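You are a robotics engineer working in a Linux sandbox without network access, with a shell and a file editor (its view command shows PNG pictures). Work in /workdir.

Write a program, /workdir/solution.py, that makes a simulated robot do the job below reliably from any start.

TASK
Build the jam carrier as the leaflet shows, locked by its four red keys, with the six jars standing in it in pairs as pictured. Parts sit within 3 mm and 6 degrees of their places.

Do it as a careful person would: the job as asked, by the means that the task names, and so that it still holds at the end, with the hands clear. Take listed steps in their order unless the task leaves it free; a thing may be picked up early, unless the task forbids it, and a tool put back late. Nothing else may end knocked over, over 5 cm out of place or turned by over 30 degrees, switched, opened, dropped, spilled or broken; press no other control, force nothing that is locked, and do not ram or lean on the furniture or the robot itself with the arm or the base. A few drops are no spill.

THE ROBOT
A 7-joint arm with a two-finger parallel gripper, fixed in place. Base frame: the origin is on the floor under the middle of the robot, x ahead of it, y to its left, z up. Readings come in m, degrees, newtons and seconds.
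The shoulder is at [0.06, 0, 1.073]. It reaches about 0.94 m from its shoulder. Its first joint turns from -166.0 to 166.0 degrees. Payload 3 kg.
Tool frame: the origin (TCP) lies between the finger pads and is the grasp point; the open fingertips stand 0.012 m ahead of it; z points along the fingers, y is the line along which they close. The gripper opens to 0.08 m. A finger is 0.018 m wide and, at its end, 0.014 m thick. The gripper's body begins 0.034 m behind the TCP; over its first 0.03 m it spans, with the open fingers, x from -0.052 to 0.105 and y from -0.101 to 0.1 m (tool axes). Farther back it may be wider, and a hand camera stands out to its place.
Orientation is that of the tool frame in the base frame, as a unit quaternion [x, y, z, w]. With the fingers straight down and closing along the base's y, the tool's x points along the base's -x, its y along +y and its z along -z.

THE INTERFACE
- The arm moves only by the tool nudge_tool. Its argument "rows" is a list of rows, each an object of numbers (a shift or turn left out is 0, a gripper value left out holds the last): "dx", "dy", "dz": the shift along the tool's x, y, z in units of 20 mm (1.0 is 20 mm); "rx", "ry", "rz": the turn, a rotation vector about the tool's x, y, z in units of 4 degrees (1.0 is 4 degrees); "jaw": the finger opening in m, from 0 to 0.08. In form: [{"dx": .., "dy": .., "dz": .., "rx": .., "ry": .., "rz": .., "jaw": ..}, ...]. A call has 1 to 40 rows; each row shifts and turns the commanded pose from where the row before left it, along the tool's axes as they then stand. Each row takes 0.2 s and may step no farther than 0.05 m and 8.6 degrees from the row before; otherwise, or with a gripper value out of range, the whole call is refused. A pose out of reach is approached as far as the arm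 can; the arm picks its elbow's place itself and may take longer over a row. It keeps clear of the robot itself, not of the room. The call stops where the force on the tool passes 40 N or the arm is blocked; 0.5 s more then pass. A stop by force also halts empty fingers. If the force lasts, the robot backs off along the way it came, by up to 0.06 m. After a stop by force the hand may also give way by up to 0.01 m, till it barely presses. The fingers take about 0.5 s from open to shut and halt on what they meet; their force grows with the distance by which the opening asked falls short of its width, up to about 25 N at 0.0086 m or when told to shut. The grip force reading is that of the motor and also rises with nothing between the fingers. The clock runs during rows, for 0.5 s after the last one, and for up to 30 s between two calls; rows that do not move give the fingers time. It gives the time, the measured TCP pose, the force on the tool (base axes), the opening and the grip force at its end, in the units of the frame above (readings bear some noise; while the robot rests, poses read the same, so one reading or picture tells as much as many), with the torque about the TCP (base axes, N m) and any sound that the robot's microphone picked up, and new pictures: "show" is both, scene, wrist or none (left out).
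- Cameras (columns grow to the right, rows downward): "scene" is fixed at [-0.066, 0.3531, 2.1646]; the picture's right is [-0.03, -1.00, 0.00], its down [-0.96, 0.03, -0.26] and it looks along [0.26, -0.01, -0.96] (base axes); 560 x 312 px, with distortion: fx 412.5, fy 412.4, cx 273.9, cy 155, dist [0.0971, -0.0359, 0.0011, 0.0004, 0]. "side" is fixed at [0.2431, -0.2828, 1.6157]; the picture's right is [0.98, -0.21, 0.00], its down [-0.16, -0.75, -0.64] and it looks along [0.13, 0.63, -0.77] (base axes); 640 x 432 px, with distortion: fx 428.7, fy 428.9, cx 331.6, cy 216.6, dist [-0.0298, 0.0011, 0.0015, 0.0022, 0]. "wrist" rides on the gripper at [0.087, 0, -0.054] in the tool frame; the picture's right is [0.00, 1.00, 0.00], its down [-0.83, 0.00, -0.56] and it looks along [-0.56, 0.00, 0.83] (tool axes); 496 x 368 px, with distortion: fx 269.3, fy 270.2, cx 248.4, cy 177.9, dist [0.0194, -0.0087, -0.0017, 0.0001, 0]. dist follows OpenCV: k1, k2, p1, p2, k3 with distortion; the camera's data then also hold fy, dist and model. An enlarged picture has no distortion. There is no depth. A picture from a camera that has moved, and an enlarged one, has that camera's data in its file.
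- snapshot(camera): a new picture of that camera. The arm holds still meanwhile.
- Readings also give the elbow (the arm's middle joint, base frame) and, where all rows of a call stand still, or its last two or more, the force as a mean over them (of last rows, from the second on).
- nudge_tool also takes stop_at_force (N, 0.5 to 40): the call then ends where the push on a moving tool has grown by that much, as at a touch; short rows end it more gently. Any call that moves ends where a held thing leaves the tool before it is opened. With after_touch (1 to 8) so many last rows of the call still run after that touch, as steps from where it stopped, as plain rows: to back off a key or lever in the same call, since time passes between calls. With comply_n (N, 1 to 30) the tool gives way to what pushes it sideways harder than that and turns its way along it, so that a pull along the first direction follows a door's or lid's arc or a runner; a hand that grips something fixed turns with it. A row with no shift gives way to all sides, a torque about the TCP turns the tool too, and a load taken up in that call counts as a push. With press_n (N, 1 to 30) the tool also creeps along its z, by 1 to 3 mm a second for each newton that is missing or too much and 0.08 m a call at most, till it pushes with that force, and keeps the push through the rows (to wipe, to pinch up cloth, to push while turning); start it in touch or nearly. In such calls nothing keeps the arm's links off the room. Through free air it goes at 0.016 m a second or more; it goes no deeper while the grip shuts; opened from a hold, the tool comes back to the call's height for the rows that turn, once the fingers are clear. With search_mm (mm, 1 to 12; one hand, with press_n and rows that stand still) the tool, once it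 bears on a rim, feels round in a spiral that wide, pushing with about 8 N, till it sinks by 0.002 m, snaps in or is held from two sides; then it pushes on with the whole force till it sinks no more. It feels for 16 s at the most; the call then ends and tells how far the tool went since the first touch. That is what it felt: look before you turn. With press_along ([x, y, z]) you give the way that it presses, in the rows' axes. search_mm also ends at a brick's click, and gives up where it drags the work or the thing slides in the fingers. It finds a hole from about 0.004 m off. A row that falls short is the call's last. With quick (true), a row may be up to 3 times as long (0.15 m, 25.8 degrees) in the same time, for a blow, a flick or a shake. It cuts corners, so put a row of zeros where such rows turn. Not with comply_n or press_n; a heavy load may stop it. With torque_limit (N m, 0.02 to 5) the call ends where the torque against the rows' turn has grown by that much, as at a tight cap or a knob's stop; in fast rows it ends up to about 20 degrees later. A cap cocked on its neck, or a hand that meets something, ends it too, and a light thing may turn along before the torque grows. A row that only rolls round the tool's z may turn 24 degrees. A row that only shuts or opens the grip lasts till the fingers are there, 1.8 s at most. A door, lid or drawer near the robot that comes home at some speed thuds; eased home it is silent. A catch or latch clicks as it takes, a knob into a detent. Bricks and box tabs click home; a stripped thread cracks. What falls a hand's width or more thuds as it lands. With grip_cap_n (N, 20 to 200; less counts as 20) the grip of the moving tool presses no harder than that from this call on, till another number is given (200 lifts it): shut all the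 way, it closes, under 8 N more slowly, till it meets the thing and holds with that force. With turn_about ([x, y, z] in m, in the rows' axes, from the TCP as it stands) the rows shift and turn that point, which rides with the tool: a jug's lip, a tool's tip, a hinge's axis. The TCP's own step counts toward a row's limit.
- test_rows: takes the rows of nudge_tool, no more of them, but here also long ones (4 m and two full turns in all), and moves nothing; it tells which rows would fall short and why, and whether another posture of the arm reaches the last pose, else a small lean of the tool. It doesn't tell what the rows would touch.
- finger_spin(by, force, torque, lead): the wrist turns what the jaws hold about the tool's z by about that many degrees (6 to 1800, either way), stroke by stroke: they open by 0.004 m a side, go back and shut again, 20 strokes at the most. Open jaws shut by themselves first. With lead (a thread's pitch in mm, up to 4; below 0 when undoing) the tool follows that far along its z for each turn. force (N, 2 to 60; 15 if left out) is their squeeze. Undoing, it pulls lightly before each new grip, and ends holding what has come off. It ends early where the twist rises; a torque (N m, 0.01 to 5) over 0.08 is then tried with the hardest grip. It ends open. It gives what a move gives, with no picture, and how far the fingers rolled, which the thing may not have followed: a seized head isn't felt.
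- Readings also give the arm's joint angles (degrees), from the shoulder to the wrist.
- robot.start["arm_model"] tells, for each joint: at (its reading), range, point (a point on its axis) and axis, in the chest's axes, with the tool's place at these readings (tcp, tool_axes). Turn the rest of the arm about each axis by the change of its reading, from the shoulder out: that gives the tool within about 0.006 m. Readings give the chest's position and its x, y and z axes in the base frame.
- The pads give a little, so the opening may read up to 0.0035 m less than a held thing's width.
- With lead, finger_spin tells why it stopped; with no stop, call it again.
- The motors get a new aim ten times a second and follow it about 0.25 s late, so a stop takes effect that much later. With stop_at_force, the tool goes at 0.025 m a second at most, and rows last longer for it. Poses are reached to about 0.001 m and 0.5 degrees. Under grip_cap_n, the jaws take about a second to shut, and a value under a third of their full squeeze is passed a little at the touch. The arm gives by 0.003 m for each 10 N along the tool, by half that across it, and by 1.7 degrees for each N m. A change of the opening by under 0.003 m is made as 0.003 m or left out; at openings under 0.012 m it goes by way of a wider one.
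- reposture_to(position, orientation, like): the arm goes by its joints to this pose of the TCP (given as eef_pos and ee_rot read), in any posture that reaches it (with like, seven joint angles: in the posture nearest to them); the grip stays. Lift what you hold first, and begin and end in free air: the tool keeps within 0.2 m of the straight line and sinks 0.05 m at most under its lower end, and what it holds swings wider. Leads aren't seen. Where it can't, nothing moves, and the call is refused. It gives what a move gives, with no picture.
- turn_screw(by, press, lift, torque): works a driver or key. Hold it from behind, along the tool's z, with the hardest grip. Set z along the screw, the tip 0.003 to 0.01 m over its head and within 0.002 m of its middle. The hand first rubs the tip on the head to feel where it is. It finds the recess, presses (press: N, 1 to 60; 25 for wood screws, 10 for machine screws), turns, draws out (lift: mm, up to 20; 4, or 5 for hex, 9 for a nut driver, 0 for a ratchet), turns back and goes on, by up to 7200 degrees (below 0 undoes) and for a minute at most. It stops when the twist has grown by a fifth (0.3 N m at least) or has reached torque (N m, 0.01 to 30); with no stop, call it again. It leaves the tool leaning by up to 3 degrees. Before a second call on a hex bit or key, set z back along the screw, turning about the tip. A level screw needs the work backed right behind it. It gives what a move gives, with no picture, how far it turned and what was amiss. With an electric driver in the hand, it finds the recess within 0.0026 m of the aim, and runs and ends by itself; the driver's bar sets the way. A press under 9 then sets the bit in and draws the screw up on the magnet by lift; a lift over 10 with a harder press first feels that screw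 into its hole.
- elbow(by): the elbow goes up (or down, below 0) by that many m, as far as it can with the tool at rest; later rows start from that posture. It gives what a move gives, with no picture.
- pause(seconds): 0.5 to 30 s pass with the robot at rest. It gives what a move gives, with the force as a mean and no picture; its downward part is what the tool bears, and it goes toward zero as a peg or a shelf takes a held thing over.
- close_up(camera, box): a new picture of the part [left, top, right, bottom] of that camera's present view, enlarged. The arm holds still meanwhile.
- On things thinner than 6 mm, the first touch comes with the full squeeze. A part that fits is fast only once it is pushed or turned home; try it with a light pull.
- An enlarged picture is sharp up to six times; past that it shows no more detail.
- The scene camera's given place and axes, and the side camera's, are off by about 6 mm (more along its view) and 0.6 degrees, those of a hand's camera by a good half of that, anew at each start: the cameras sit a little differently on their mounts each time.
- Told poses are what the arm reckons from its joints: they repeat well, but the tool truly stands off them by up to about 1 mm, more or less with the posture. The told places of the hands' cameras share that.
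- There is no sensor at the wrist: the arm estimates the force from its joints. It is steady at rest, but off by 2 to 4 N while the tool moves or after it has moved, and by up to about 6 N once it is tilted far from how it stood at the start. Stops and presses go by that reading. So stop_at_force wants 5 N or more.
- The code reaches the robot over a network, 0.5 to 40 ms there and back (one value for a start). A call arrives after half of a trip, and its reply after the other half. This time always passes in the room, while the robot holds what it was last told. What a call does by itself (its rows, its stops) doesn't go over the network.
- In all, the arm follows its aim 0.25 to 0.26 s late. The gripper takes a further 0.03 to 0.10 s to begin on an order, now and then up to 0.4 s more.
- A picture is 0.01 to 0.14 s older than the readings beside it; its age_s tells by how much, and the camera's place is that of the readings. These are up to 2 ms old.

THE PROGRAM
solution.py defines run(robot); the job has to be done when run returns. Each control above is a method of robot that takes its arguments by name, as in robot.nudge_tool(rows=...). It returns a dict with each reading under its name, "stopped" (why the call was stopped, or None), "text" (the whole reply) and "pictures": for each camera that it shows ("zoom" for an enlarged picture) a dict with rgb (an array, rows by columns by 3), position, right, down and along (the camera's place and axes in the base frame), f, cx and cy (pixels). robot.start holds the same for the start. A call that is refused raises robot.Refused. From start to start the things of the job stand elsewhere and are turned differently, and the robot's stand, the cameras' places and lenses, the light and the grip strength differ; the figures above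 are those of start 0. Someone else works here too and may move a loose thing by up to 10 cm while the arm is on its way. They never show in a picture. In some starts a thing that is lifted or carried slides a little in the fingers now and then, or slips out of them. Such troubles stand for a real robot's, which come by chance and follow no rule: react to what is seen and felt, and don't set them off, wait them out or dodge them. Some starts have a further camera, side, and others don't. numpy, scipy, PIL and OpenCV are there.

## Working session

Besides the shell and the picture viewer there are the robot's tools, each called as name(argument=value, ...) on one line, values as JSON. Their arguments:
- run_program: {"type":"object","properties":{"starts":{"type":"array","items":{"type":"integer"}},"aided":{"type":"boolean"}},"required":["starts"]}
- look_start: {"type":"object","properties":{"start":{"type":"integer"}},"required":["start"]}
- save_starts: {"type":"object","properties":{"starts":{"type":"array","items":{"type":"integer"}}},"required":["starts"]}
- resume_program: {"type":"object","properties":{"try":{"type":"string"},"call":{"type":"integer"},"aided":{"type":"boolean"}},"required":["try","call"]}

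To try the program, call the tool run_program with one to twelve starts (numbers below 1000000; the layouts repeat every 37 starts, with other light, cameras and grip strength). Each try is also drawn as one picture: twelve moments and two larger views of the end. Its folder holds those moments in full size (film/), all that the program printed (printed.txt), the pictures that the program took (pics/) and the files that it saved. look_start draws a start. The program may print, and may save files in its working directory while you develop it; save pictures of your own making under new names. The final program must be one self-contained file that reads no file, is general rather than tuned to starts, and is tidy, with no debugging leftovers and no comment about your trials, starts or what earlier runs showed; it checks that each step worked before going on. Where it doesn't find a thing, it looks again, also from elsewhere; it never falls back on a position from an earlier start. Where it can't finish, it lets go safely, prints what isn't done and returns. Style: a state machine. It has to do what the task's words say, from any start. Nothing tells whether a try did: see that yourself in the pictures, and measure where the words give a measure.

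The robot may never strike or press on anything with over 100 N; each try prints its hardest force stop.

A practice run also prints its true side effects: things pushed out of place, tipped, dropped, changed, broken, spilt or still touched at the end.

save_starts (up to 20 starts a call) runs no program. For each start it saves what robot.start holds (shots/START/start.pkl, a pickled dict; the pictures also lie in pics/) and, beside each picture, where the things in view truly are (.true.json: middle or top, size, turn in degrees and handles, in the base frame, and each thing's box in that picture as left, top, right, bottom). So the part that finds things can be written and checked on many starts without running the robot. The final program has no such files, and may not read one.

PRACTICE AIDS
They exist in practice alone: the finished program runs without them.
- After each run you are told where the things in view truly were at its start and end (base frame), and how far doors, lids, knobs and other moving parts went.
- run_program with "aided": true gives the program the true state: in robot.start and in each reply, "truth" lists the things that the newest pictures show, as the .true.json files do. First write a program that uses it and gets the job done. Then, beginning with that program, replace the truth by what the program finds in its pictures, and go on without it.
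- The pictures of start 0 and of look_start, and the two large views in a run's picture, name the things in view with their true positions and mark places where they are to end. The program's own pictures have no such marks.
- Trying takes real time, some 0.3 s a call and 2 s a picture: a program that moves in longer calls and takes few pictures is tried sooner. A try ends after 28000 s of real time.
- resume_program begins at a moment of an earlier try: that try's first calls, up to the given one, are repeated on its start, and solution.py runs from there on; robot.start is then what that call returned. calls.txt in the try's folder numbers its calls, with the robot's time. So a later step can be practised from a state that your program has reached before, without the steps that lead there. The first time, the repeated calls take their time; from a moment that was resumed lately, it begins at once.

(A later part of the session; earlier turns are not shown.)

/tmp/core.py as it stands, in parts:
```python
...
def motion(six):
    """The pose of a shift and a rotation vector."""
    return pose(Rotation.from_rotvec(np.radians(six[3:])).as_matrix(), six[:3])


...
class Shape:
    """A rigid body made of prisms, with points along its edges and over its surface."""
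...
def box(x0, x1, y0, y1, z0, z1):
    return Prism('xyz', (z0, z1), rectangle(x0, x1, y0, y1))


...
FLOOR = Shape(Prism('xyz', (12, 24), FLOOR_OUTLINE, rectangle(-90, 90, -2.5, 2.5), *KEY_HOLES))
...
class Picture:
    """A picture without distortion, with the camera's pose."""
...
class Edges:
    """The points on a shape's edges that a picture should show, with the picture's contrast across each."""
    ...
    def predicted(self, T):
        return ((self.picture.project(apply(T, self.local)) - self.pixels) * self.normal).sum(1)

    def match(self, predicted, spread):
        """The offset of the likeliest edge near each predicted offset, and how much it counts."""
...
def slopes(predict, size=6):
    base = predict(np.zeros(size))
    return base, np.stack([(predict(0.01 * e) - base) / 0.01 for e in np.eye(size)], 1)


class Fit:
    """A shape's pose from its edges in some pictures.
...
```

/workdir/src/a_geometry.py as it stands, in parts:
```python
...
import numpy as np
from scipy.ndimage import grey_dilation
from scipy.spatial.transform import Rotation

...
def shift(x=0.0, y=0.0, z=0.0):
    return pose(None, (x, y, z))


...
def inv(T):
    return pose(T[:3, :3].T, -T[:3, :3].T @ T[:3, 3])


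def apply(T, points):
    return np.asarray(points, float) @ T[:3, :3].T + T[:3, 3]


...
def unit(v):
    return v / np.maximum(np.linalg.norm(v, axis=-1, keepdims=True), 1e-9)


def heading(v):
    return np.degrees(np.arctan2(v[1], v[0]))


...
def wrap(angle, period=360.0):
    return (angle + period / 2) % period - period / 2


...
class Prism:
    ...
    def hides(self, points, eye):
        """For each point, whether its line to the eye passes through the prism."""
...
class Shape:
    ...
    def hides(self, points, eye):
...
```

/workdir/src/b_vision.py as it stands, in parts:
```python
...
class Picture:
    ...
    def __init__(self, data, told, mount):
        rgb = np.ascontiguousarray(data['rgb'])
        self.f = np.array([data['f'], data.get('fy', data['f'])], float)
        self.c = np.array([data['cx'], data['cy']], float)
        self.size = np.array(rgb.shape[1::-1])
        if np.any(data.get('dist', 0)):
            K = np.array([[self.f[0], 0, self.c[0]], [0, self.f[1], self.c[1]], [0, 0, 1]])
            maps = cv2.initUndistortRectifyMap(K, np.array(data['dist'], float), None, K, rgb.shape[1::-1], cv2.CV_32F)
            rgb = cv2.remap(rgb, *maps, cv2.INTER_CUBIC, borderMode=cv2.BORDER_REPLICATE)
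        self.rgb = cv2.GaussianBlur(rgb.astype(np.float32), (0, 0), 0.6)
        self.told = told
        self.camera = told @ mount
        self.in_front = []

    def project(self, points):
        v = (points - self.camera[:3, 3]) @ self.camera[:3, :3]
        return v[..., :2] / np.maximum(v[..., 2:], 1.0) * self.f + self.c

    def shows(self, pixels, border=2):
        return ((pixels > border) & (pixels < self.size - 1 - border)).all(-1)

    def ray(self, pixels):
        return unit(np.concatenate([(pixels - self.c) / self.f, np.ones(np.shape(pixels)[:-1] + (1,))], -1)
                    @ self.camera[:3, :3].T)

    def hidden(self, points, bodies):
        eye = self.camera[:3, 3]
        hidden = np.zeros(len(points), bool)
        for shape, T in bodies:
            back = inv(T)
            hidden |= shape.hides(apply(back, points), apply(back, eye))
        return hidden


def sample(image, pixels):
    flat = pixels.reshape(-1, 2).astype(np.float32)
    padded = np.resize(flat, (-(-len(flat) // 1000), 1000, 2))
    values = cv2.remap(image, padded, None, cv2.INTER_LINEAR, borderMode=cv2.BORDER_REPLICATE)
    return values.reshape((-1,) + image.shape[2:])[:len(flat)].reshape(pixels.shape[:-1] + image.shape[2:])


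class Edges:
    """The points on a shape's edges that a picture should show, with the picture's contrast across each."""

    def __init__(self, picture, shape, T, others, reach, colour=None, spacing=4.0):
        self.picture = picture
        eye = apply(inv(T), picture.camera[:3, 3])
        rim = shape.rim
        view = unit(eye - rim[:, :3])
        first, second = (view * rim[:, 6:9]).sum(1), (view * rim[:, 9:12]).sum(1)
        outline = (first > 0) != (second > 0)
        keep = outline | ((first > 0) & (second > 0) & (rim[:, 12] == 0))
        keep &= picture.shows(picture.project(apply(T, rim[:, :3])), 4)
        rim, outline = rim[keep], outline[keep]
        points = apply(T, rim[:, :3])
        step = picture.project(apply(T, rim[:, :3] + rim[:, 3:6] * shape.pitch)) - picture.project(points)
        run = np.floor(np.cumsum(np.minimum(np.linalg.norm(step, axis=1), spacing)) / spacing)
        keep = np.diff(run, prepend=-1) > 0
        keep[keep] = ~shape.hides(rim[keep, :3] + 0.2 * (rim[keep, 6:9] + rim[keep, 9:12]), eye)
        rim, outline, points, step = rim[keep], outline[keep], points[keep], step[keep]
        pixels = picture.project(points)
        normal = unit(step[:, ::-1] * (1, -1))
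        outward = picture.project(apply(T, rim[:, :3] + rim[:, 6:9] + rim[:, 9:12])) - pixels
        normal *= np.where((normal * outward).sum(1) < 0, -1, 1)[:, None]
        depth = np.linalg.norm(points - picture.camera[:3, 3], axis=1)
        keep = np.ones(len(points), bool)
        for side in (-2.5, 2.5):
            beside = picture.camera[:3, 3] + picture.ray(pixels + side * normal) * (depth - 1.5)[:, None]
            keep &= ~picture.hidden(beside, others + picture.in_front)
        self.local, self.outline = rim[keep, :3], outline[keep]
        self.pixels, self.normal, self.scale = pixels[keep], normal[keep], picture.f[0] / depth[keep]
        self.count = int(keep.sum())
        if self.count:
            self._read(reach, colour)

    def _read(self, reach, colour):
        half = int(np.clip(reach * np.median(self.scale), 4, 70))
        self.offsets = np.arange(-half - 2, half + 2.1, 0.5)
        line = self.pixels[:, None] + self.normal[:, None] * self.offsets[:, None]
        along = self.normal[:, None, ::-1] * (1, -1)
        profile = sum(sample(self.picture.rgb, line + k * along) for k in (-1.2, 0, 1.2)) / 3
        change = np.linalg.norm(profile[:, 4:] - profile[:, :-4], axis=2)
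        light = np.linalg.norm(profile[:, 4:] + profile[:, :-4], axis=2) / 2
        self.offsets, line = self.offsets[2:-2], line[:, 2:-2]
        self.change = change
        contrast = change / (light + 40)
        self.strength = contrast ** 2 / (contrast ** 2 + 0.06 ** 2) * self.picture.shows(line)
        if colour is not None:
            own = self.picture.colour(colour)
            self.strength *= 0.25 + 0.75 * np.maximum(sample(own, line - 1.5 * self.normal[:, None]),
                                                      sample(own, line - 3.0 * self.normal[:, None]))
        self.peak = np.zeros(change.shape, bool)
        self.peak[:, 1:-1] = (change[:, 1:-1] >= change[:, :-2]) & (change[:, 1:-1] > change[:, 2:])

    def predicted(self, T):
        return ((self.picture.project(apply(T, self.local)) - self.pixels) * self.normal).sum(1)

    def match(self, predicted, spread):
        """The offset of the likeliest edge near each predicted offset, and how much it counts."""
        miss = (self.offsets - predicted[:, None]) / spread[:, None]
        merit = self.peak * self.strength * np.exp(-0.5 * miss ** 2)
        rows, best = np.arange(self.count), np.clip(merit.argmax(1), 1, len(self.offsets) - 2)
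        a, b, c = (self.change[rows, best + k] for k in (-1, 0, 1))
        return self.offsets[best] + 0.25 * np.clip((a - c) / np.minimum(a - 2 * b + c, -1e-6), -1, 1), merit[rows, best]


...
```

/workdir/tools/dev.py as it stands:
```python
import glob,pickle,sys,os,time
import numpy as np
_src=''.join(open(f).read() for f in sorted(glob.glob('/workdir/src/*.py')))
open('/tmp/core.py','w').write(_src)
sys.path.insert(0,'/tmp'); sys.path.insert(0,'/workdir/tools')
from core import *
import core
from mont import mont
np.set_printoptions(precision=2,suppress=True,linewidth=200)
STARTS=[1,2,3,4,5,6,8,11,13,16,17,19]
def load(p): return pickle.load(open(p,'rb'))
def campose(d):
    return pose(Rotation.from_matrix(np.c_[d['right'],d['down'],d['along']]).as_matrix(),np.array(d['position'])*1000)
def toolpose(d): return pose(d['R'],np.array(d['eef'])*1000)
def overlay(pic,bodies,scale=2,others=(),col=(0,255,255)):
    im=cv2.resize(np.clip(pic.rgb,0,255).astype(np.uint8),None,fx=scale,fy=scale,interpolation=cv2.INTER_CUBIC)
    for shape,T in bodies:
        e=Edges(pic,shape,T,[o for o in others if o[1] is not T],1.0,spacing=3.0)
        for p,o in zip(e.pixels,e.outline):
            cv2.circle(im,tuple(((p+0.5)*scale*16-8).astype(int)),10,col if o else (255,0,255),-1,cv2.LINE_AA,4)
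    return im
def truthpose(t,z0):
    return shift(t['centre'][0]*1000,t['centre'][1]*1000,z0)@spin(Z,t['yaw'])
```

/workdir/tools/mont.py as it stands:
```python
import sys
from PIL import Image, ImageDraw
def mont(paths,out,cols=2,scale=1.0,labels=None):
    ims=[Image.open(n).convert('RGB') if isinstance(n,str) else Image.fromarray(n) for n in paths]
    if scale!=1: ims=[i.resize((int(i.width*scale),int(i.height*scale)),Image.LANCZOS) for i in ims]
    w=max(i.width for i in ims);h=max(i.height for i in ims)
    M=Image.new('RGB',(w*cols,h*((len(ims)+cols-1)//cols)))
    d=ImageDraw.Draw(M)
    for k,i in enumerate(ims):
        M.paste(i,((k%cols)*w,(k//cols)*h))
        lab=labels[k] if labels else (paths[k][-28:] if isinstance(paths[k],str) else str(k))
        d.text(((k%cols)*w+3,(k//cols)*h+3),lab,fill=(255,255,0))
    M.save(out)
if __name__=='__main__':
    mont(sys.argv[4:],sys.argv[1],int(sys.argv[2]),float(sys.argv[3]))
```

View /workdir/pics/m.png

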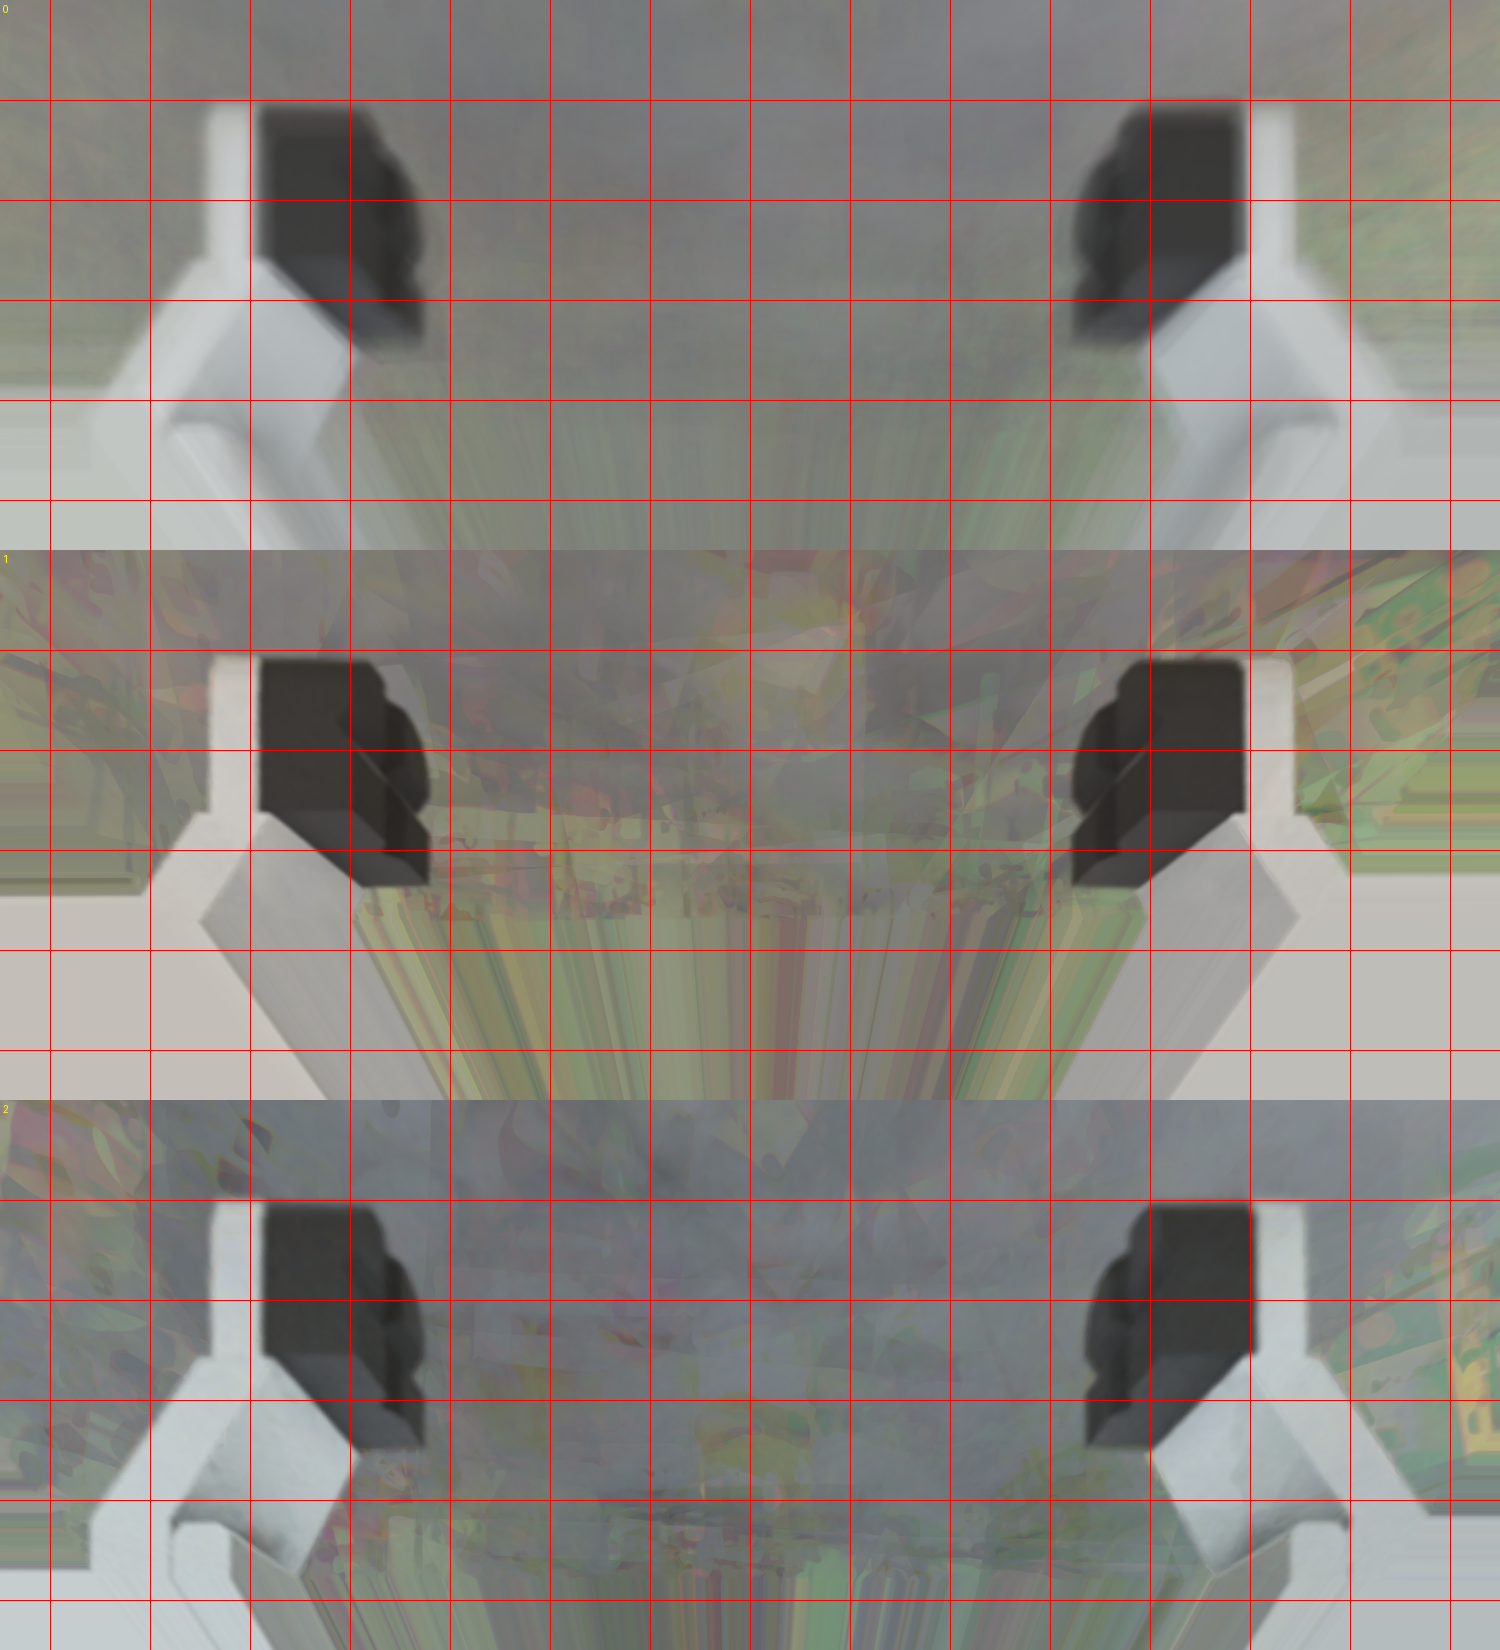

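```bash
cd /workdir && cat > /tmp/t4.py <<'E'
import sys; sys.path.insert(0,'/workdir/tools'); sys.path.insert(0,'/tmp')
from dev import *
from t2 import NOM
def pads(y=49.4,z0=-5.7,z1=9.4,x0=-9):
    S=Shape(box(x0,9,40,y,z0,z1),box(x0,9,-y,-40,z0,z1),step=3.0)
    r=S.rim; S.rim=r[(np.abs(r[:,1])>42)&~((np.abs(r[:,4])>.9)&(r[:,0]>8)&(r[:,2]<0))]
    return S
def calib(ds,F,PADS,zs=10,wp=1.0,bias=0.001):
    pics=[Picture(d,toolpose(d),NOM) for d in ds]
    obs=[]
    for p in pics:
        f=Fit(FLOOR,F,[p],[5,5,6,1,1,1]); e=Edges(p,FLOOR,f.pose,[],1.5)
        found,m=e.match(np.zeros(e.count),np.full(e.count,0.9)); obs.append((e,found,m,0))
    po=[]
    for p in pics:
        f=Fit(PADS,p.told,[p],[4,4,4,.3,.3,.3]); e=Edges(p,PADS,f.pose,[],1.0,spacing=2)
        found,m=e.match(np.zeros(e.count),np.full(e.count,0.9)); obs.append((e,found,m*wp,1)); po.append((f.support,f.six))
    sl=np.array([4,4,6,.4,.4,.4, 20,20,zs,.01,.01,10,bias])
    def res(x):
        out=[]
        for e,found,m,k in obs:
            e.picture.camera=e.picture.told@NOM@motion(x[:6])
            out.append((e.predicted(e.picture.told if k else F@motion(x[6:12]))+(0 if k else x[12]*e.outline)-found)*np.sqrt(m))
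        return np.concatenate(out+[x/sl])
    x=np.zeros(13)
    for i in range(4):
        r,J=slopes(lambda d:res(x+d),13); x=x-np.linalg.lstsq(J,r,rcond=None)[0]
    r=res(x)
    return x,np.sqrt(np.mean(r**2)),obs,po
def data(s):
    T=load(f'runs/007_start{s}/truth.pkl'); F=truthpose([t for t in T if t['name']=='carrier floor'][0],740)
    return [load(f) for f in sorted(glob.glob(f'runs/007_start{s}/fl?.pkl'))+[f'runs/007_start{s}/sv1.pkl']],F
if __name__=='__main__':
  P=pads(); ims=[]
  for s in STARTS:
    ds,F=data(s)
    for b in (0.001,1):
        x,r,obs,po=calib(ds,F,P,bias=b)
        e,found,m,k=obs[-2]; rr=e.predicted(e.picture.told)-found
        print(s,x[:6],x[[6,7,8,11,12]],round(r,3),'pad rms',np.sqrt((m*rr**2).sum()/m.sum()).round(2),np.array([p[0] for p in po]))
    ims.append(overlay(e.picture,[(P,e.picture.told)],3)[690:1050])
  mont(ims[:4],'pics/m.png',1)
E
python3 /tmp/t4.py
```

```text
1 [ 1.67  1.01 -4.28 -0.18 -0.21 -0.01] [ 0.14  0.68 -0.08 -0.06 -0.  ] 1.624 pad rms 1.71 [0.8  0.78 0.75 0.83 0.5 ]
1 [ 1.67  0.99 -4.27 -0.19 -0.21 -0.01] [ 0.15  0.68  0.13 -0.06 -0.08] 1.623 pad rms 1.71 [0.8  0.78 0.75 0.83 0.5 ]
2 [-4.24  0.9   6.47 -0.33  0.38  0.27] [ 1.22 -0.35  0.04 -0.14 -0.  ] 0.464 pad rms 0.69 [0.86 0.83 0.85 0.85 0.86]
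2 [-4.24  0.89  6.47 -0.33  0.38  0.27] [ 1.23 -0.35  0.14 -0.14 -0.03] 0.464 pad rms 0.69 [0.86 0.83 0.85 0.85 0.86]
3 [ 3.27 -1.83  6.7  -0.14 -0.95  0.59] [ 0.09 -0.24  2.41 -0.61  0.  ] 5.214 pad rms 32.64 [0.62 0.78 0.88 0.3  0.57]
3 [ 3.3  -1.75  6.65 -0.09 -0.96  0.6 ] [ 0.14 -0.22  1.64 -0.62  0.27] 5.212 pad rms 32.63 [0.62 0.78 0.88 0.3  0.57]
4 [ 1.58 -2.98  0.2   0.42  0.82 -0.1 ] [ 0.76 -0.09 -0.9   0.52 -0.  ] 4.896 pad rms 23.33 [0.84 0.62 0.52 0.83]
4 [ 1.57 -3.01  0.23  0.4   0.82 -0.1 ] [ 0.76 -0.07 -0.49  0.52 -0.11] 4.896 pad rms 23.33 [0.84 0.62 0.52 0.83]
5 [-2.41 -4.06  5.9   0.05  0.22 -0.08] [ 0.43  0.36  0.09  0.27 -0.  ] 0.406 pad rms 0.57 [0.86 0.84 0.87 0.87 0.88]
5 [-2.41 -4.08  5.92  0.04  0.22 -0.08] [ 0.43  0.36  0.43  0.27 -0.13] 0.4 pad rms 0.57 [0.86 0.84 0.87 0.87 0.88]
6 [-1.19 -0.75  2.47  0.24  0.1   0.11] [0.68 0.13 0.31 0.16 0.  ] 0.43 pad rms 0.7 [0.85 0.86 0.82 0.84 0.8 ]
6 [-1.19 -0.74  2.46  0.24  0.1   0.11] [0.67 0.13 0.2  0.16 0.04] 0.429 pad rms 0.7 [0.85 0.86 0.82 0.84 0.8 ]
8 [-0.93  0.79  1.1  -0.18  0.54  0.06] [0.02 0.38 0.81 0.07 0.  ] 0.435 pad rms 0.72 [0.78 0.83 0.85 0.79 0.79]
8 [-0.91  0.81  1.09 -0.17  0.53  0.07] [0.01 0.38 0.51 0.07 0.09] 0.432 pad rms 0.72 [0.78 0.83 0.85 0.79 0.79]
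11 [ 1.57  0.19 -0.65 -0.25  0.14  0.13] [ 0.06  0.44  0.4  -0.21  0.  ] 0.433 pad rms 0.76 [0.8  0.79 0.78 0.79 0.78]
11 [ 1.57  0.21 -0.66 -0.24  0.14  0.13] [ 0.08  0.44  0.22 -0.21  0.06] 0.433 pad rms 0.76 [0.8  0.79 0.78 0.79 0.78]
13 [-1.05  1.47  1.13  0.07  0.44 -0.15] [-0.33 -0.54 -0.85 -0.46  0.  ] 0.451 pad rms 0.68 [0.81 0.83 0.82 0.84 0.82]
13 [-1.05  1.48  1.12  0.08  0.44 -0.15] [-0.34 -0.53 -1.   -0.46  0.05] 0.45 pad rms 0.68 [0.81 0.83 0.82 0.84 0.82]
16 [-2.65  0.5  -5.36 -0.47  0.43 -0.03] [ 0.28  0.56 -0.32 -0.34  0.  ] 0.469 pad rms 0.8 [0.77 0.77 0.77 0.78 0.78]
16 [-2.65  0.5  -5.37 -0.47  0.43 -0.03] [ 0.28  0.56 -0.38 -0.34  0.02] 0.469 pad rms 0.8 [0.77 0.77 0.77 0.78 0.78]
17 [-1.94 -3.73 -4.78 -0.17  0.34 -0.17] [0.08 0.96 0.62 0.48 0.  ] 0.429 pad rms 0.75 [0.78 0.76 0.81 0.82 0.8 ]
17 [-1.93 -3.71 -4.79 -0.15  0.34 -0.17] [0.08 0.95 0.39 0.48 0.07] 0.427 pad rms 0.75 [0.78 0.76 0.81 0.82 0.8 ]
19 [-2.98 -4.18  4.39 -0.1  -0.14  0.09] [ 0.03 -0.57  1.02  0.37 -0.  ] 0.447 pad rms 0.6 [0.87 0.87 0.87 0.84 0.86]
19 [-2.98 -4.21  4.4  -0.12 -0.14  0.09] [ 0.02 -0.57  1.32  0.37 -0.1 ] 0.444 pad rms 0.6 [0.87 0.87 0.87 0.84 0.86]
```

View /workdir/pics/m.png

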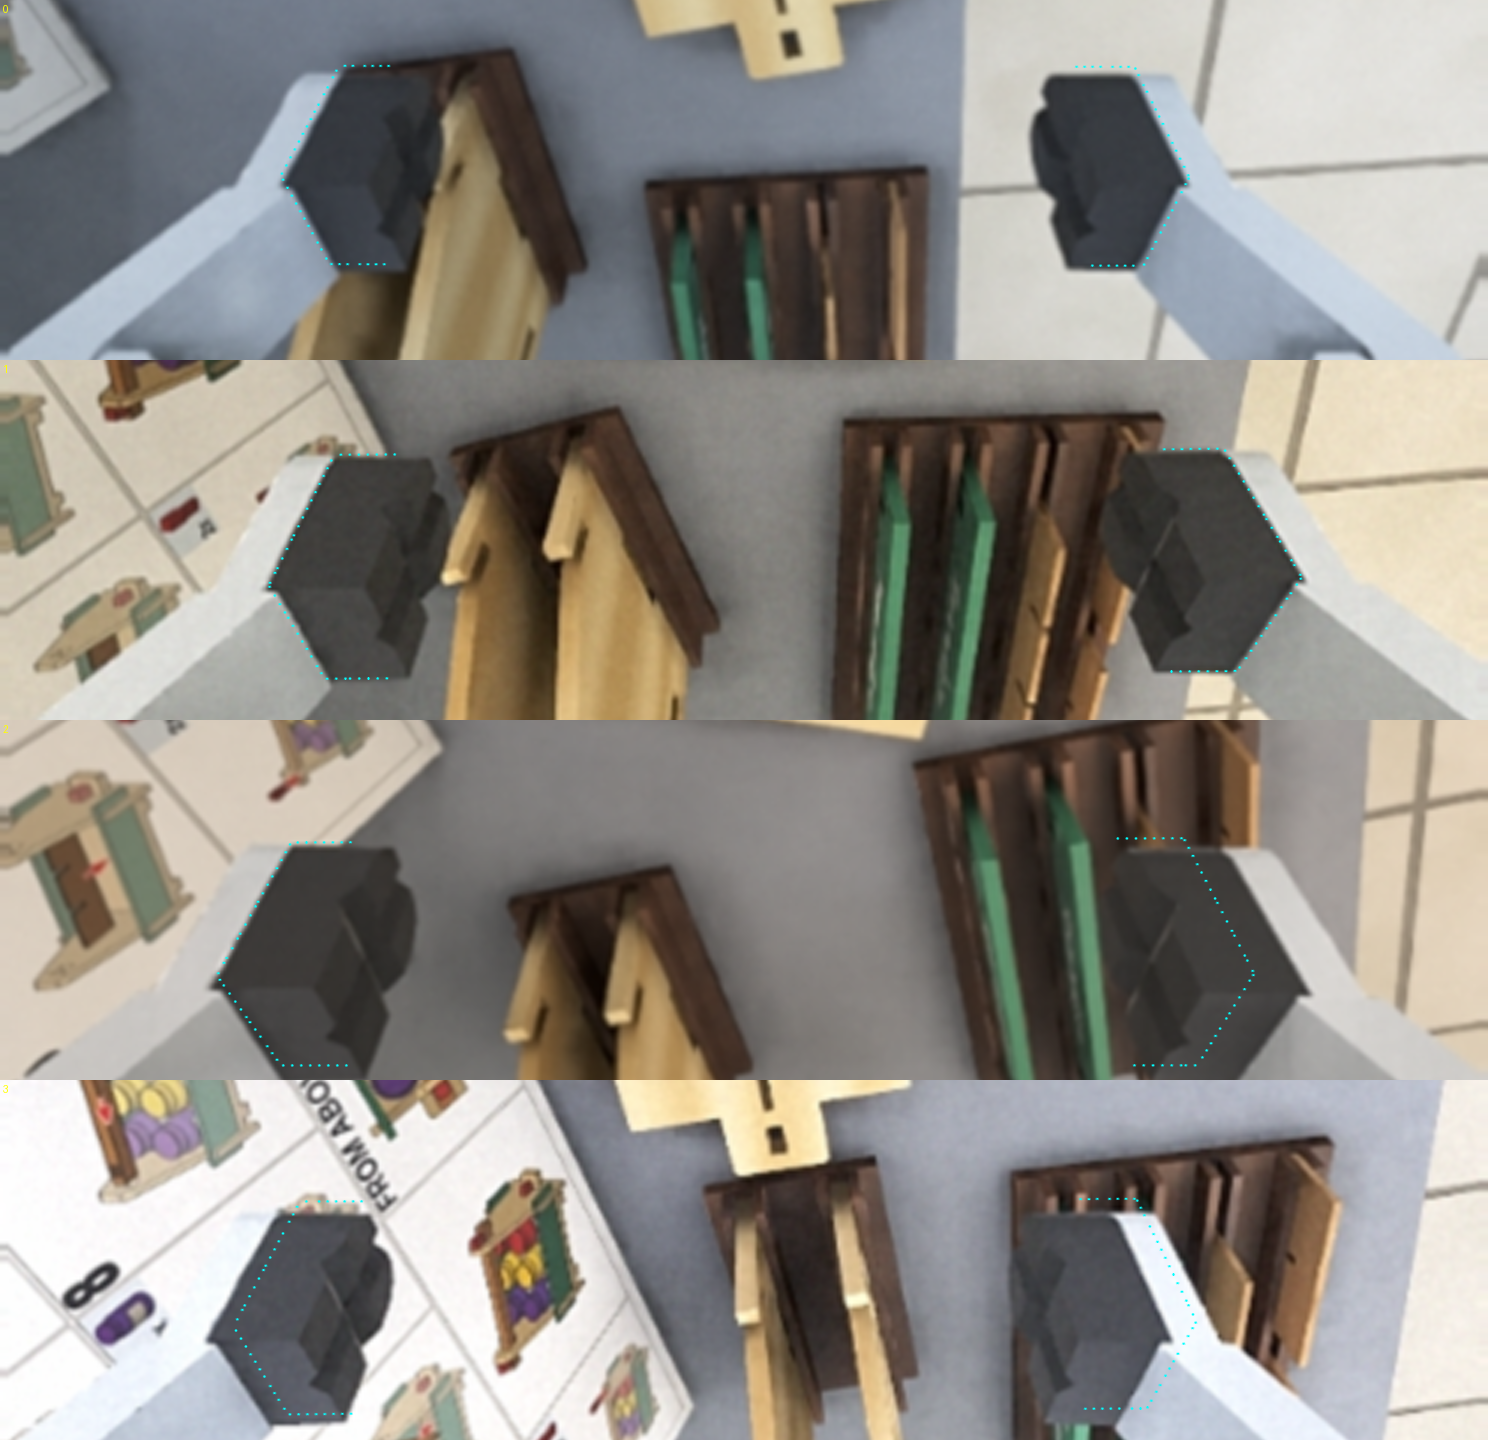

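```bash
cd /workdir && python3 - <<'E'
s=open('src/b_vision.py').read()
s=s.replace('''        self.in_front = []
''','''        self.in_front = []
        self.maps = {}
''')
s=s.replace('''    def hidden(self, points, bodies):''','''    def edge_distance(self, colour):
        """For each of eight directions, how many pixels it is to the nearest such edge beside that colour."""
        if ('edges', colour) not in self.maps:
            light = np.log(cv2.GaussianBlur(self.rgb, (0, 0), 0.8).clip(0) + 25) * 1000
            gu, gv = cv2.Sobel(light, -1, 1, 0), cv2.Sobel(light, -1, 0, 1)
            best = np.hypot(gu, gv).argmax(2)[..., None]
            gu, gv = (np.take_along_axis(g, best, 2)[..., 0] for g in (gu, gv))
            edge = cv2.Canny(gu.astype(np.int16), gv.astype(np.int16), 130, 260, L2gradient=True) > 0
            if colour is not None:
                edge &= cv2.dilate(self.colour(colour), np.ones((5, 5))) > 0.4
            turn = np.degrees(np.arctan2(gv, gu))
            self.maps['edges', colour] = np.stack([
                cv2.distanceTransform((~(edge & (np.abs(wrap(turn - 22.5 * k, 180)) < 26))).astype(np.uint8),
                                      cv2.DIST_L2, 3) for k in range(8)])
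        return self.maps['edges', colour]

    def hidden(self, points, bodies):''')
i=s.index('class Edges:')
s=s[:i]+'''class Edges:
    """The points on a shape's edges that a picture should show."""

    def __init__(self, picture, shape, T, others=(), spacing=4.0):
        self.picture = picture
        eye = apply(inv(T), picture.camera[:3, 3])
        rim = shape.rim
        view = unit(eye - rim[:, :3])
        first, second = (view * rim[:, 6:9]).sum(1), (view * rim[:, 9:12]).sum(1)
        outline = (first > 0) != (second > 0)
        keep = outline | ((first > 0) & (second > 0) & (rim[:, 12] == 0))
        keep &= picture.shows(picture.project(apply(T, rim[:, :3])), 4)
        rim, outline = rim[keep], outline[keep]
        points = apply(T, rim[:, :3])
        step = picture.project(apply(T, rim[:, :3] + rim[:, 3:6] * shape.pitch)) - picture.project(points)
        run = np.floor(np.cumsum(np.minimum(np.linalg.norm(step, axis=1), spacing)) / spacing)
        keep = np.diff(run, prepend=-1) > 0
        keep[keep] = ~shape.hides(rim[keep, :3] + 0.2 * (rim[keep, 6:9] + rim[keep, 9:12]), eye)
        rim, outline, points, step = rim[keep], outline[keep], points[keep], step[keep]
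        pixels = picture.project(points)
        normal = unit(step[:, ::-1] * (1, -1))
        outward = picture.project(apply(T, rim[:, :3] + rim[:, 6:9] + rim[:, 9:12])) - pixels
        normal *= np.where((normal * outward).sum(1) < 0, -1, 1)[:, None]
        depth = np.linalg.norm(points - picture.camera[:3, 3], axis=1)
        keep = np.ones(len(points), bool)
        for side in (-2.5, 2.5):
            beside = picture.camera[:3, 3] + picture.ray(pixels + side * normal) * (depth - 1.5)[:, None]
            keep &= ~picture.hidden(beside, list(others) + picture.in_front)
        self.local, self.outline = rim[keep, :3], outline[keep]
        self.pixels, self.normal, self.scale = pixels[keep], normal[keep], picture.f[0] / depth[keep]
        self.count = int(keep.sum())

    def read(self, colour=None, reach=2.0):
        """Reads the contrast along a short line across each point."""
        half = int(np.clip(reach * np.median(self.scale), 4, 30))
        self.offsets = np.arange(-half - 1, half + 1.1, 0.5)
        line = self.pixels[:, None] + self.normal[:, None] * self.offsets[:, None]
        along = self.normal[:, None, ::-1] * (1, -1)
        profile = sum(sample(self.picture.rgb, line + k * along) for k in (-1.2, 0, 1.2)) / 3
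        self.change = change = np.linalg.norm(profile[:, 4:] - profile[:, :-4], axis=2)
        contrast = change / (np.linalg.norm(profile[:, 4:] + profile[:, :-4], axis=2) / 2 + 40)
        self.offsets, line = self.offsets[2:-2], line[:, 2:-2]
        self.strength = contrast ** 2 / (contrast ** 2 + 0.06 ** 2) * self.picture.shows(line)
        if colour is not None:
            own = self.picture.colour(colour)
            self.strength *= 0.25 + 0.75 * np.maximum(sample(own, line - 1.5 * self.normal[:, None]),
                                                      sample(own, line - 3.0 * self.normal[:, None]))
        self.strength[:, [0, -1]] = 0
        self.strength[:, 1:-1] *= (change[:, 1:-1] >= change[:, :-2]) & (change[:, 1:-1] > change[:, 2:])
        return self

    def predicted(self, T):
        return ((self.picture.project(apply(T, self.local)) - self.pixels) * self.normal).sum(1)

    def match(self, predicted, spread):
        """The offset of the likeliest edge near each predicted offset, and how much it counts."""
        miss = (self.offsets - predicted[:, None]) / (spread * np.hypot(self.scale, 1.5))[:, None]
        merit = self.strength * np.exp(-0.5 * miss ** 2)
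        rows, best = np.arange(self.count), np.clip(merit.argmax(1), 1, len(self.offsets) - 2)
        a, b, c = (self.change[rows, best + k] for k in (-1, 0, 1))
        return self.offsets[best] + 0.25 * np.clip((a - c) / np.minimum(a - 2 * b + c, -1e-6), -1, 1), merit[rows, best]

    def nearness(self, poses, colour, blur):
        """For each pose, how well the points lie on like edges of the picture."""
        pixels = self.picture.project(self.local @ poses[:, :3, :3].transpose(0, 2, 1) + poses[:, None, :3, 3])
        u, v = np.clip(pixels + 0.5, 0, self.picture.size - 1).astype(int).transpose(2, 0, 1)
        direction = np.round(heading(self.normal.T) / 22.5).astype(int) % 8
        distance = self.picture.edge_distance(colour)[direction, v, u] / np.hypot(blur * self.scale, 0.9)
        return (np.exp(-0.5 * distance ** 2) * np.where(self.outline, 1.0, 0.5)).sum(1)


def slopes(predict, size=6):
    base = predict(np.zeros(size))
    return base, np.stack([(predict(0.01 * e) - base) / 0.01 for e in np.eye(size)], 1)


class Fit:
    """A shape's pose from its edges in some pictures.

    The first guess is trusted to within `slack`: three shifts and three turns in the axes of `frame`.
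    `support` tells what share of the outline was found, `doubt` how uncertain the pose still is.
    """

    def __init__(self, shape, guess, pictures, slack, frame=None, others=(), colour=None):
        self.shape, self.pictures, self.others, self.colour = shape, pictures, others, colour
        self.frame = guess @ shift(*shape.middle) if frame is None else frame
        self.within = inv(self.frame) @ guess
        self.slack = np.array(slack, float)
        self.six = np.zeros(6)
        self.support, self.seen, self.doubt = 0.0, 0, self.slack
        self._scan()
        for spreads in ((1.0, 0.8, 0.6), (0.6, 0.45, 0.45)):
            edges = [e.read(colour) for e in self._edges(4.0)]
            for spread in spreads if edges else ():
                self._refine(edges, spread)

    @property
    def pose(self):
        return self._at(self.six)

    def _at(self, six):
        return self.frame @ motion(six) @ self.within

    def _edges(self, spacing):
        edges = [Edges(p, self.shape, self.pose, self.others, spacing) for p in self.pictures]
        return [e for e in edges if e.count > 3]

    def _scan(self):
        """Tries many poses within the slack, in ever smaller clouds round the best."""
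        random = np.random.default_rng(0)
        lever = np.r_[1, 1, 1, np.full(3, np.radians(self.shape.radius))]
        width = np.max(self.slack * lever)
        leaders = np.zeros((1, 6))
        while width > 0.6:
            edges = self._edges(4.0)
            total = sum(e.count for e in edges)
            if not edges:
                return
            if total > 240:
                edges = self._edges(total / 50)
            count = 2000 if len(leaders) == 1 else 900
            cloud = random.normal(size=(count, 6)) * np.minimum(self.slack, width / lever)
            trials = np.vstack([leaders, np.resize(leaders, (count, 6)) + cloud])
            width /= 3
            poses = np.tile(np.eye(4), (len(trials), 1, 1))
            poses[:, :3, :3] = Rotation.from_rotvec(np.radians(trials[:, 3:])).as_matrix()
            poses[:, :3, 3] = trials[:, :3]
            poses = self.frame @ poses @ self.within
            score = sum(e.nearness(poses, self.colour, width) for e in edges) / sum(e.count for e in edges)
            leaders = trials[np.argsort(0.004 * ((trials / self.slack) ** 2).sum(1) - score)[:20]]
            self.six = leaders[0]

    def _refine(self, edges, spread):
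        H, g = np.diag(self.slack ** -2.0), -self.six / self.slack ** 2
        merits = []
        for e in edges:
            predicted, J = slopes(lambda d: e.predicted(self._at(self.six + d)))
            found, merit = e.match(predicted, spread)
            weight = merit / (0.8 ** 2 + (0.5 * e.scale) ** 2)
            H, g = H + J.T @ (J * weight[:, None]), g + J.T @ (weight * (found - predicted))
            merits.append(merit[e.outline])
        self.six = self.six + np.linalg.solve(H, g)
        merits = np.concatenate(merits)
        self.support, self.seen = merits.sum() / max(len(merits), 1), len(merits)
        self.doubt = np.sqrt(np.diag(np.linalg.inv(H)))
'''
open('src/b_vision.py','w').write(s)
s=open('src/a_geometry.py').read().replace('from scipy.ndimage import grey_dilation\n','')
open('src/a_geometry.py','w').write(s)
s=open('tools/dev.py').read().replace(",1.0,spacing=3.0)",",spacing=3.0)")
open('tools/dev.py','w').write(s)
E
cat > /tmp/t4.py <<'E'
import sys; sys.path.insert(0,'/workdir/tools'); sys.path.insert(0,'/tmp')
from dev import *
a=np.radians(34.22); NOM=pose(np.array([[0,1,0],[-np.cos(a),0,-np.sin(a)],[-np.sin(a),0,np.cos(a)]]).T,(86.7,0,-53.8))
def pads(y=49.4,z0=-5.7,z1=9.4,x0=-9):
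    S=Shape(box(x0,9,40,y,z0,z1),box(x0,9,-y,-40,z0,z1),step=3.0)
    r=S.rim; S.rim=r[(np.abs(r[:,1])>42)&~((np.abs(r[:,4])>.9)&(r[:,0]>8)&(r[:,2]<0))]
    return S
def calib(ds,F,PADS,zs=10,wp=3.0):
    pics=[Picture(d,toolpose(d),NOM) for d in ds]
    obs=[]
    for p in pics:
        f=Fit(FLOOR,F,[p],[5,5,6,1,1,1]); e=Edges(p,FLOOR,f.pose).read()
        found,m=e.match(np.zeros(e.count),0.5); obs.append((e,found,m,0))
    p=Picture(dict(ds[0],rgb=np.median([d['rgb'] for d in ds],0)),np.eye(4),NOM)
    f=Fit(PADS,p.told,[p],[4,4,4,.3,.3,.3]); e=Edges(p,PADS,f.pose,spacing=2).read()
    found,m=e.match(np.zeros(e.count),0.5); obs.append((e,found,m*wp,1))
    sl=np.array([4,4,6,.4,.4,.4, 20,20,zs,.01,.01,10])
    def res(x):
        out=[]
        for e,found,m,k in obs:
            e.picture.camera=e.picture.told@NOM@motion(x[:6])
            out.append((e.predicted(e.picture.told if k else F@motion(x[6:12]))-found)*np.sqrt(m))
        return np.concatenate(out+[x/sl])
    x=np.zeros(12)
    for i in range(4):
        r,J=slopes(lambda d:res(x+d),12); x=x-np.linalg.lstsq(J,r,rcond=None)[0]
    r=res(x)
    return x,np.sqrt(np.mean(r**2)),obs,f
def data(s):
    T=load(f'runs/007_start{s}/truth.pkl'); F=truthpose([t for t in T if t['name']=='carrier floor'][0],740)
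    return [load(f) for f in sorted(glob.glob(f'runs/007_start{s}/fl?.pkl'))+[f'runs/007_start{s}/sv1.pkl']],F
if __name__=='__main__':
  P=pads(*eval(sys.argv[1])); ims=[]; G=[]
  for s in STARTS:
    ds,F=data(s)
    x,r,obs,f=calib(ds,F,P,zs=float(sys.argv[2]),wp=float(sys.argv[3]))
    e,found,m,k=obs[-1]; rr=(found-e.predicted(e.picture.told))/e.scale; L=e.local
    g=[]
    for sel in (L[:,2]>P.high[2]-.01,(L[:,0]>8.99)&(np.abs(L[:,1])>P.high[1]-.01),(L[:,2]<P.low[2]+.01)&(np.abs(L[:,1])>P.high[1]-.01),L[:,0]<P.low[0]+.01):
        g+=[np.average(rr[sel&(L[:,1]*k>0)],weights=m[sel&(L[:,1]*k>0)]+1e-9) if (sel&(L[:,1]*k>0)).any() else np.nan for k in(-1,1)]
    G.append(g); print(s,x[:6],x[[6,7,8,11]],round(r,3),round(f.support,2),np.array(g))
  print(np.nanmean(G,0),np.nanmedian(G,0))
E
python3 /tmp/t4.py "()" 0.01 0.001
```

```text
1 [ 0.58  0.25 -4.15 -0.28 -0.04  0.21] [ 0.13  0.61 -0.   -0.25] 0.328 0.77 [-0.45 -0.66  0.73 -1.33  0.04 -1.86 -0.12  0.29]
2 [-4.99  1.11  6.54 -0.28  0.47  0.76] [ 1.28 -0.49  0.   -0.6 ] 0.348 0.86 [-0.04 -0.94  1.25 -1.23  0.38 -0.84 -0.17  0.97]
3 [-0.43 -0.34 10.63  0.25 -0.36 -0.03] [ 0.08 -0.03 -0.    0.11] 0.299 0.88 [-0.22 -0.37 -0.25 -0.07 -0.69 -0.36  0.16  0.31]
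4 [ 6.02 -2.75 -0.08  0.39  0.12 -0.58] [ 0.63 -0.12 -0.    0.78] 0.341 0.85 [-2.93 -1.83 -1.89  0.3   0.76  1.3   3.26  2.09]
5 [-2.71 -4.85  6.3  -0.07  0.27 -0.21] [ 0.42  0.45 -0.    0.42] 0.307 0.87 [ 0.52  0.83  0.46  0.31 -0.91 -1.2  -0.67 -0.83]
6 [-0.85 -1.28  3.26  0.18  0.05 -0.01] [ 0.72  0.05 -0.    0.28] 0.311 0.83 [ 0.34  0.59 -0.27  0.52 -1.66 -1.12 -0.76 -1.  ]
8 [-1.14  1.14  2.2  -0.07  0.57  0.18] [ 0.02  0.39 -0.   -0.04] 0.297 0.81 [-0.08 -0.33 -0.07 -0.7  -1.19 -1.45 -0.55 -0.02]
11 [ 0.76  0.02  0.16 -0.25  0.28 -0.26] [ 0.03  0.48 -0.    0.21] 0.296 0.8 [-0.25  0.53  0.14 -0.09 -0.78 -1.59 -0.23 -0.84]
13 [-1.67  1.29  1.04 -0.02  0.52 -0.5 ] [-0.24 -0.64 -0.   -0.09] 0.345 0.81 [-0.73  0.29  0.41  0.1   0.22 -0.57  0.73  0.06]
16 [-1.55 -0.1  -4.92 -0.58  0.28 -0.02] [ 0.37  0.7  -0.   -0.38] 0.336 0.77 [ 0.14  0.22 -0.49  1.18 -1.78 -0.09 -0.49 -0.52]
17 [-1.71 -3.53 -3.81 -0.1   0.31 -0.35] [ 0.09  1.01 -0.    0.66] 0.278 0.77 [-0.26  0.09 -0.59  0.12 -1.53 -0.92 -0.19 -0.31]
19 [-3.07 -2.42  4.71  0.24 -0.12 -0.34] [ 0.1  -0.66  0.    0.79] 0.388 0.88 [-1.78 -1.07 -1.15 -0.38 -0.18  0.13  1.66  0.88]
[-0.48 -0.22 -0.14 -0.11 -0.61 -0.72  0.22  0.09] [-0.24 -0.12 -0.16  0.02 -0.73 -0.88 -0.18  0.02]
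```

```bash
cd /workdir && sed -i 's/S.rim=r\[(np.abs(r\[:,1\])>42)&/S.rim=r[(np.abs(r[:,1])>42)\&(np.abs(r[:,3])<.5)\&/' /tmp/t4.py && python3 /tmp/t4.py "(49.35,-5.6,9.25)" 10 3 2>/dev/null; python3 /tmp/t4.py "(49.35,-5.6,9.25)" 10 20 2>/dev/null
```

```text
1 [ 1.82 -0.21 -4.22 -0.36 -0.23  0.12] [ 0.14  0.57 -0.06 -0.2 ] 0.364 0.9 [-0.12 -0.1   0.03 -0.01   nan   nan -0.14 -0.05]
2 [-4.16  0.96  6.96 -0.29  0.37  0.29] [ 1.22 -0.34 -0.33 -0.16] 0.397 0.95 [ 0.01  0.    0.04 -0.01   nan   nan -0.03  0.05]
3 [-0.64 -0.57 10.74  0.22 -0.33 -0.1 ] [ 0.09 -0.   -0.12  0.19] 0.325 0.96 [ 0.07  0.05 -0.02 -0.01   nan   nan  0.04  0.06]
4 [ 5.3  -4.72  0.8   0.19  0.25 -0.15] [ 0.67 -0.05 -1.19  0.38] 0.41 0.95 [ 0.02  0.11 -0.05 -0.06   nan   nan  0.09  0.03]
5 [-2.38 -3.96  6.37  0.09  0.21 -0.07] [ 0.43  0.37 -0.23  0.26] 0.344 0.94 [ 0.09  0.16 -0.01 -0.01   nan   nan  0.05  0.13]
6 [-1.2  -0.68  3.04  0.27  0.1   0.08] [ 0.71  0.12 -0.07  0.19] 0.339 0.96 [-0.03 -0.05 -0.01  0.01   nan   nan -0.08 -0.04]
8 [-1.12  0.78  1.78 -0.16  0.57 -0.08] [0.02 0.38 0.37 0.22] 0.331 0.92 [-0.06 -0.15  0.01  0.01   nan   nan -0.11 -0.09]
11 [ 1.57  0.39  0.03 -0.18  0.14  0.17] [ 0.07  0.45 -0.14 -0.24] 0.327 0.93 [-0.14 -0.   -0.   -0.     nan   nan -0.1  -0.04]
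13 [-1.07  1.53  1.79  0.11  0.44 -0.18] [-0.35 -0.52 -1.37 -0.42] 0.375 0.92 [-0.1   0.11  0.01 -0.04   nan   nan  0.05 -0.08]
16 [-2.58  0.63 -4.56 -0.42  0.42 -0.03] [ 0.3   0.57 -0.91 -0.34] 0.368 0.91 [-0.09 -0.14 -0.    0.04   nan   nan -0.17 -0.09]
17 [-1.99 -3.62 -4.06 -0.12  0.35 -0.24] [0.07 0.96 0.06 0.55] 0.303 0.9 [-0.02  0.06 -0.03 -0.02   nan   nan -0.04  0.06]
19 [-3.   -4.05  4.8  -0.06 -0.14  0.06] [ 0.04 -0.56  0.7   0.39] 0.403 0.97 [ 0.01  0.01 -0.    0.     nan   nan  0.05  0.05]
[-0.03  0.   -0.   -0.01   nan   nan -0.03 -0.  ] [-0.02  0.01 -0.   -0.01   nan   nan -0.04 -0.  ]
1 [ 1.82 -0.23 -4.22 -0.36 -0.23  0.11] [ 0.15  0.58 -0.03 -0.19] 0.46 0.9 [-0.13 -0.09  0.02  0.01   nan   nan -0.13 -0.06]
2 [-4.15  0.99  6.98 -0.28  0.37  0.27] [ 1.21 -0.35 -0.39 -0.15] 0.465 0.95 [-0.01  0.02  0.   -0.     nan   nan -0.02  0.02]
3 [-0.66 -0.55 10.73  0.23 -0.33 -0.11] [ 0.13  0.01 -0.2   0.2 ] 0.431 0.96 [ 0.06  0.06 -0.01 -0.02   nan   nan  0.05  0.05]
4 [ 5.36 -4.72  0.74  0.2   0.24 -0.11] [ 0.66 -0.04 -1.32  0.34] 0.526 0.95 [ 0.07  0.08 -0.02 -0.02   nan   nan  0.06  0.07]
5 [-2.37 -3.92  6.36  0.11  0.21 -0.07] [ 0.42  0.41 -0.32  0.26] 0.458 0.94 [ 0.08  0.15 -0.02 -0.02   nan   nan  0.05  0.13]
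6 [-1.23 -0.69  3.03  0.27  0.11  0.07] [ 0.71  0.12 -0.05  0.21] 0.434 0.96 [-0.05 -0.05  0.    0.01   nan   nan -0.05 -0.04]
8 [-1.17  0.77  1.78 -0.17  0.58 -0.11] [0.   0.38 0.42 0.25] 0.44 0.92 [-0.08 -0.13  0.01  0.01   nan   nan -0.07 -0.11]
11 [ 1.62  0.38  0.01 -0.18  0.13  0.19] [ 0.06  0.47 -0.11 -0.27] 0.434 0.93 [-0.12 -0.02  0.01  0.01   nan   nan -0.11 -0.02]
13 [-0.94  1.53  1.75  0.12  0.43 -0.1 ] [-0.37 -0.5  -1.42 -0.5 ] 0.524 0.92 [-0.03  0.04 -0.   -0.01   nan   nan -0.01  0.01]
16 [-2.64  0.63 -4.57 -0.42  0.43 -0.06] [ 0.3   0.55 -0.88 -0.3 ] 0.485 0.91 [-0.13 -0.13  0.02  0.03   nan   nan -0.12 -0.09]
17 [-1.99 -3.62 -4.09 -0.11  0.35 -0.24] [0.05 0.94 0.01 0.55] 0.386 0.9 [-0.02  0.06 -0.01 -0.01   nan   nan -0.03  0.06]
19 [-3.01 -4.04  4.81 -0.05 -0.13  0.06] [ 0.06 -0.55  0.63  0.39] 0.458 0.97 [ 0.02  0.02 -0.01 -0.01   nan   nan  0.03  0.02]
[-0.03  0.   -0.   -0.     nan   nan -0.03  0.  ] [-0.03  0.02 -0.   -0.01   nan   nan -0.02  0.01]
```

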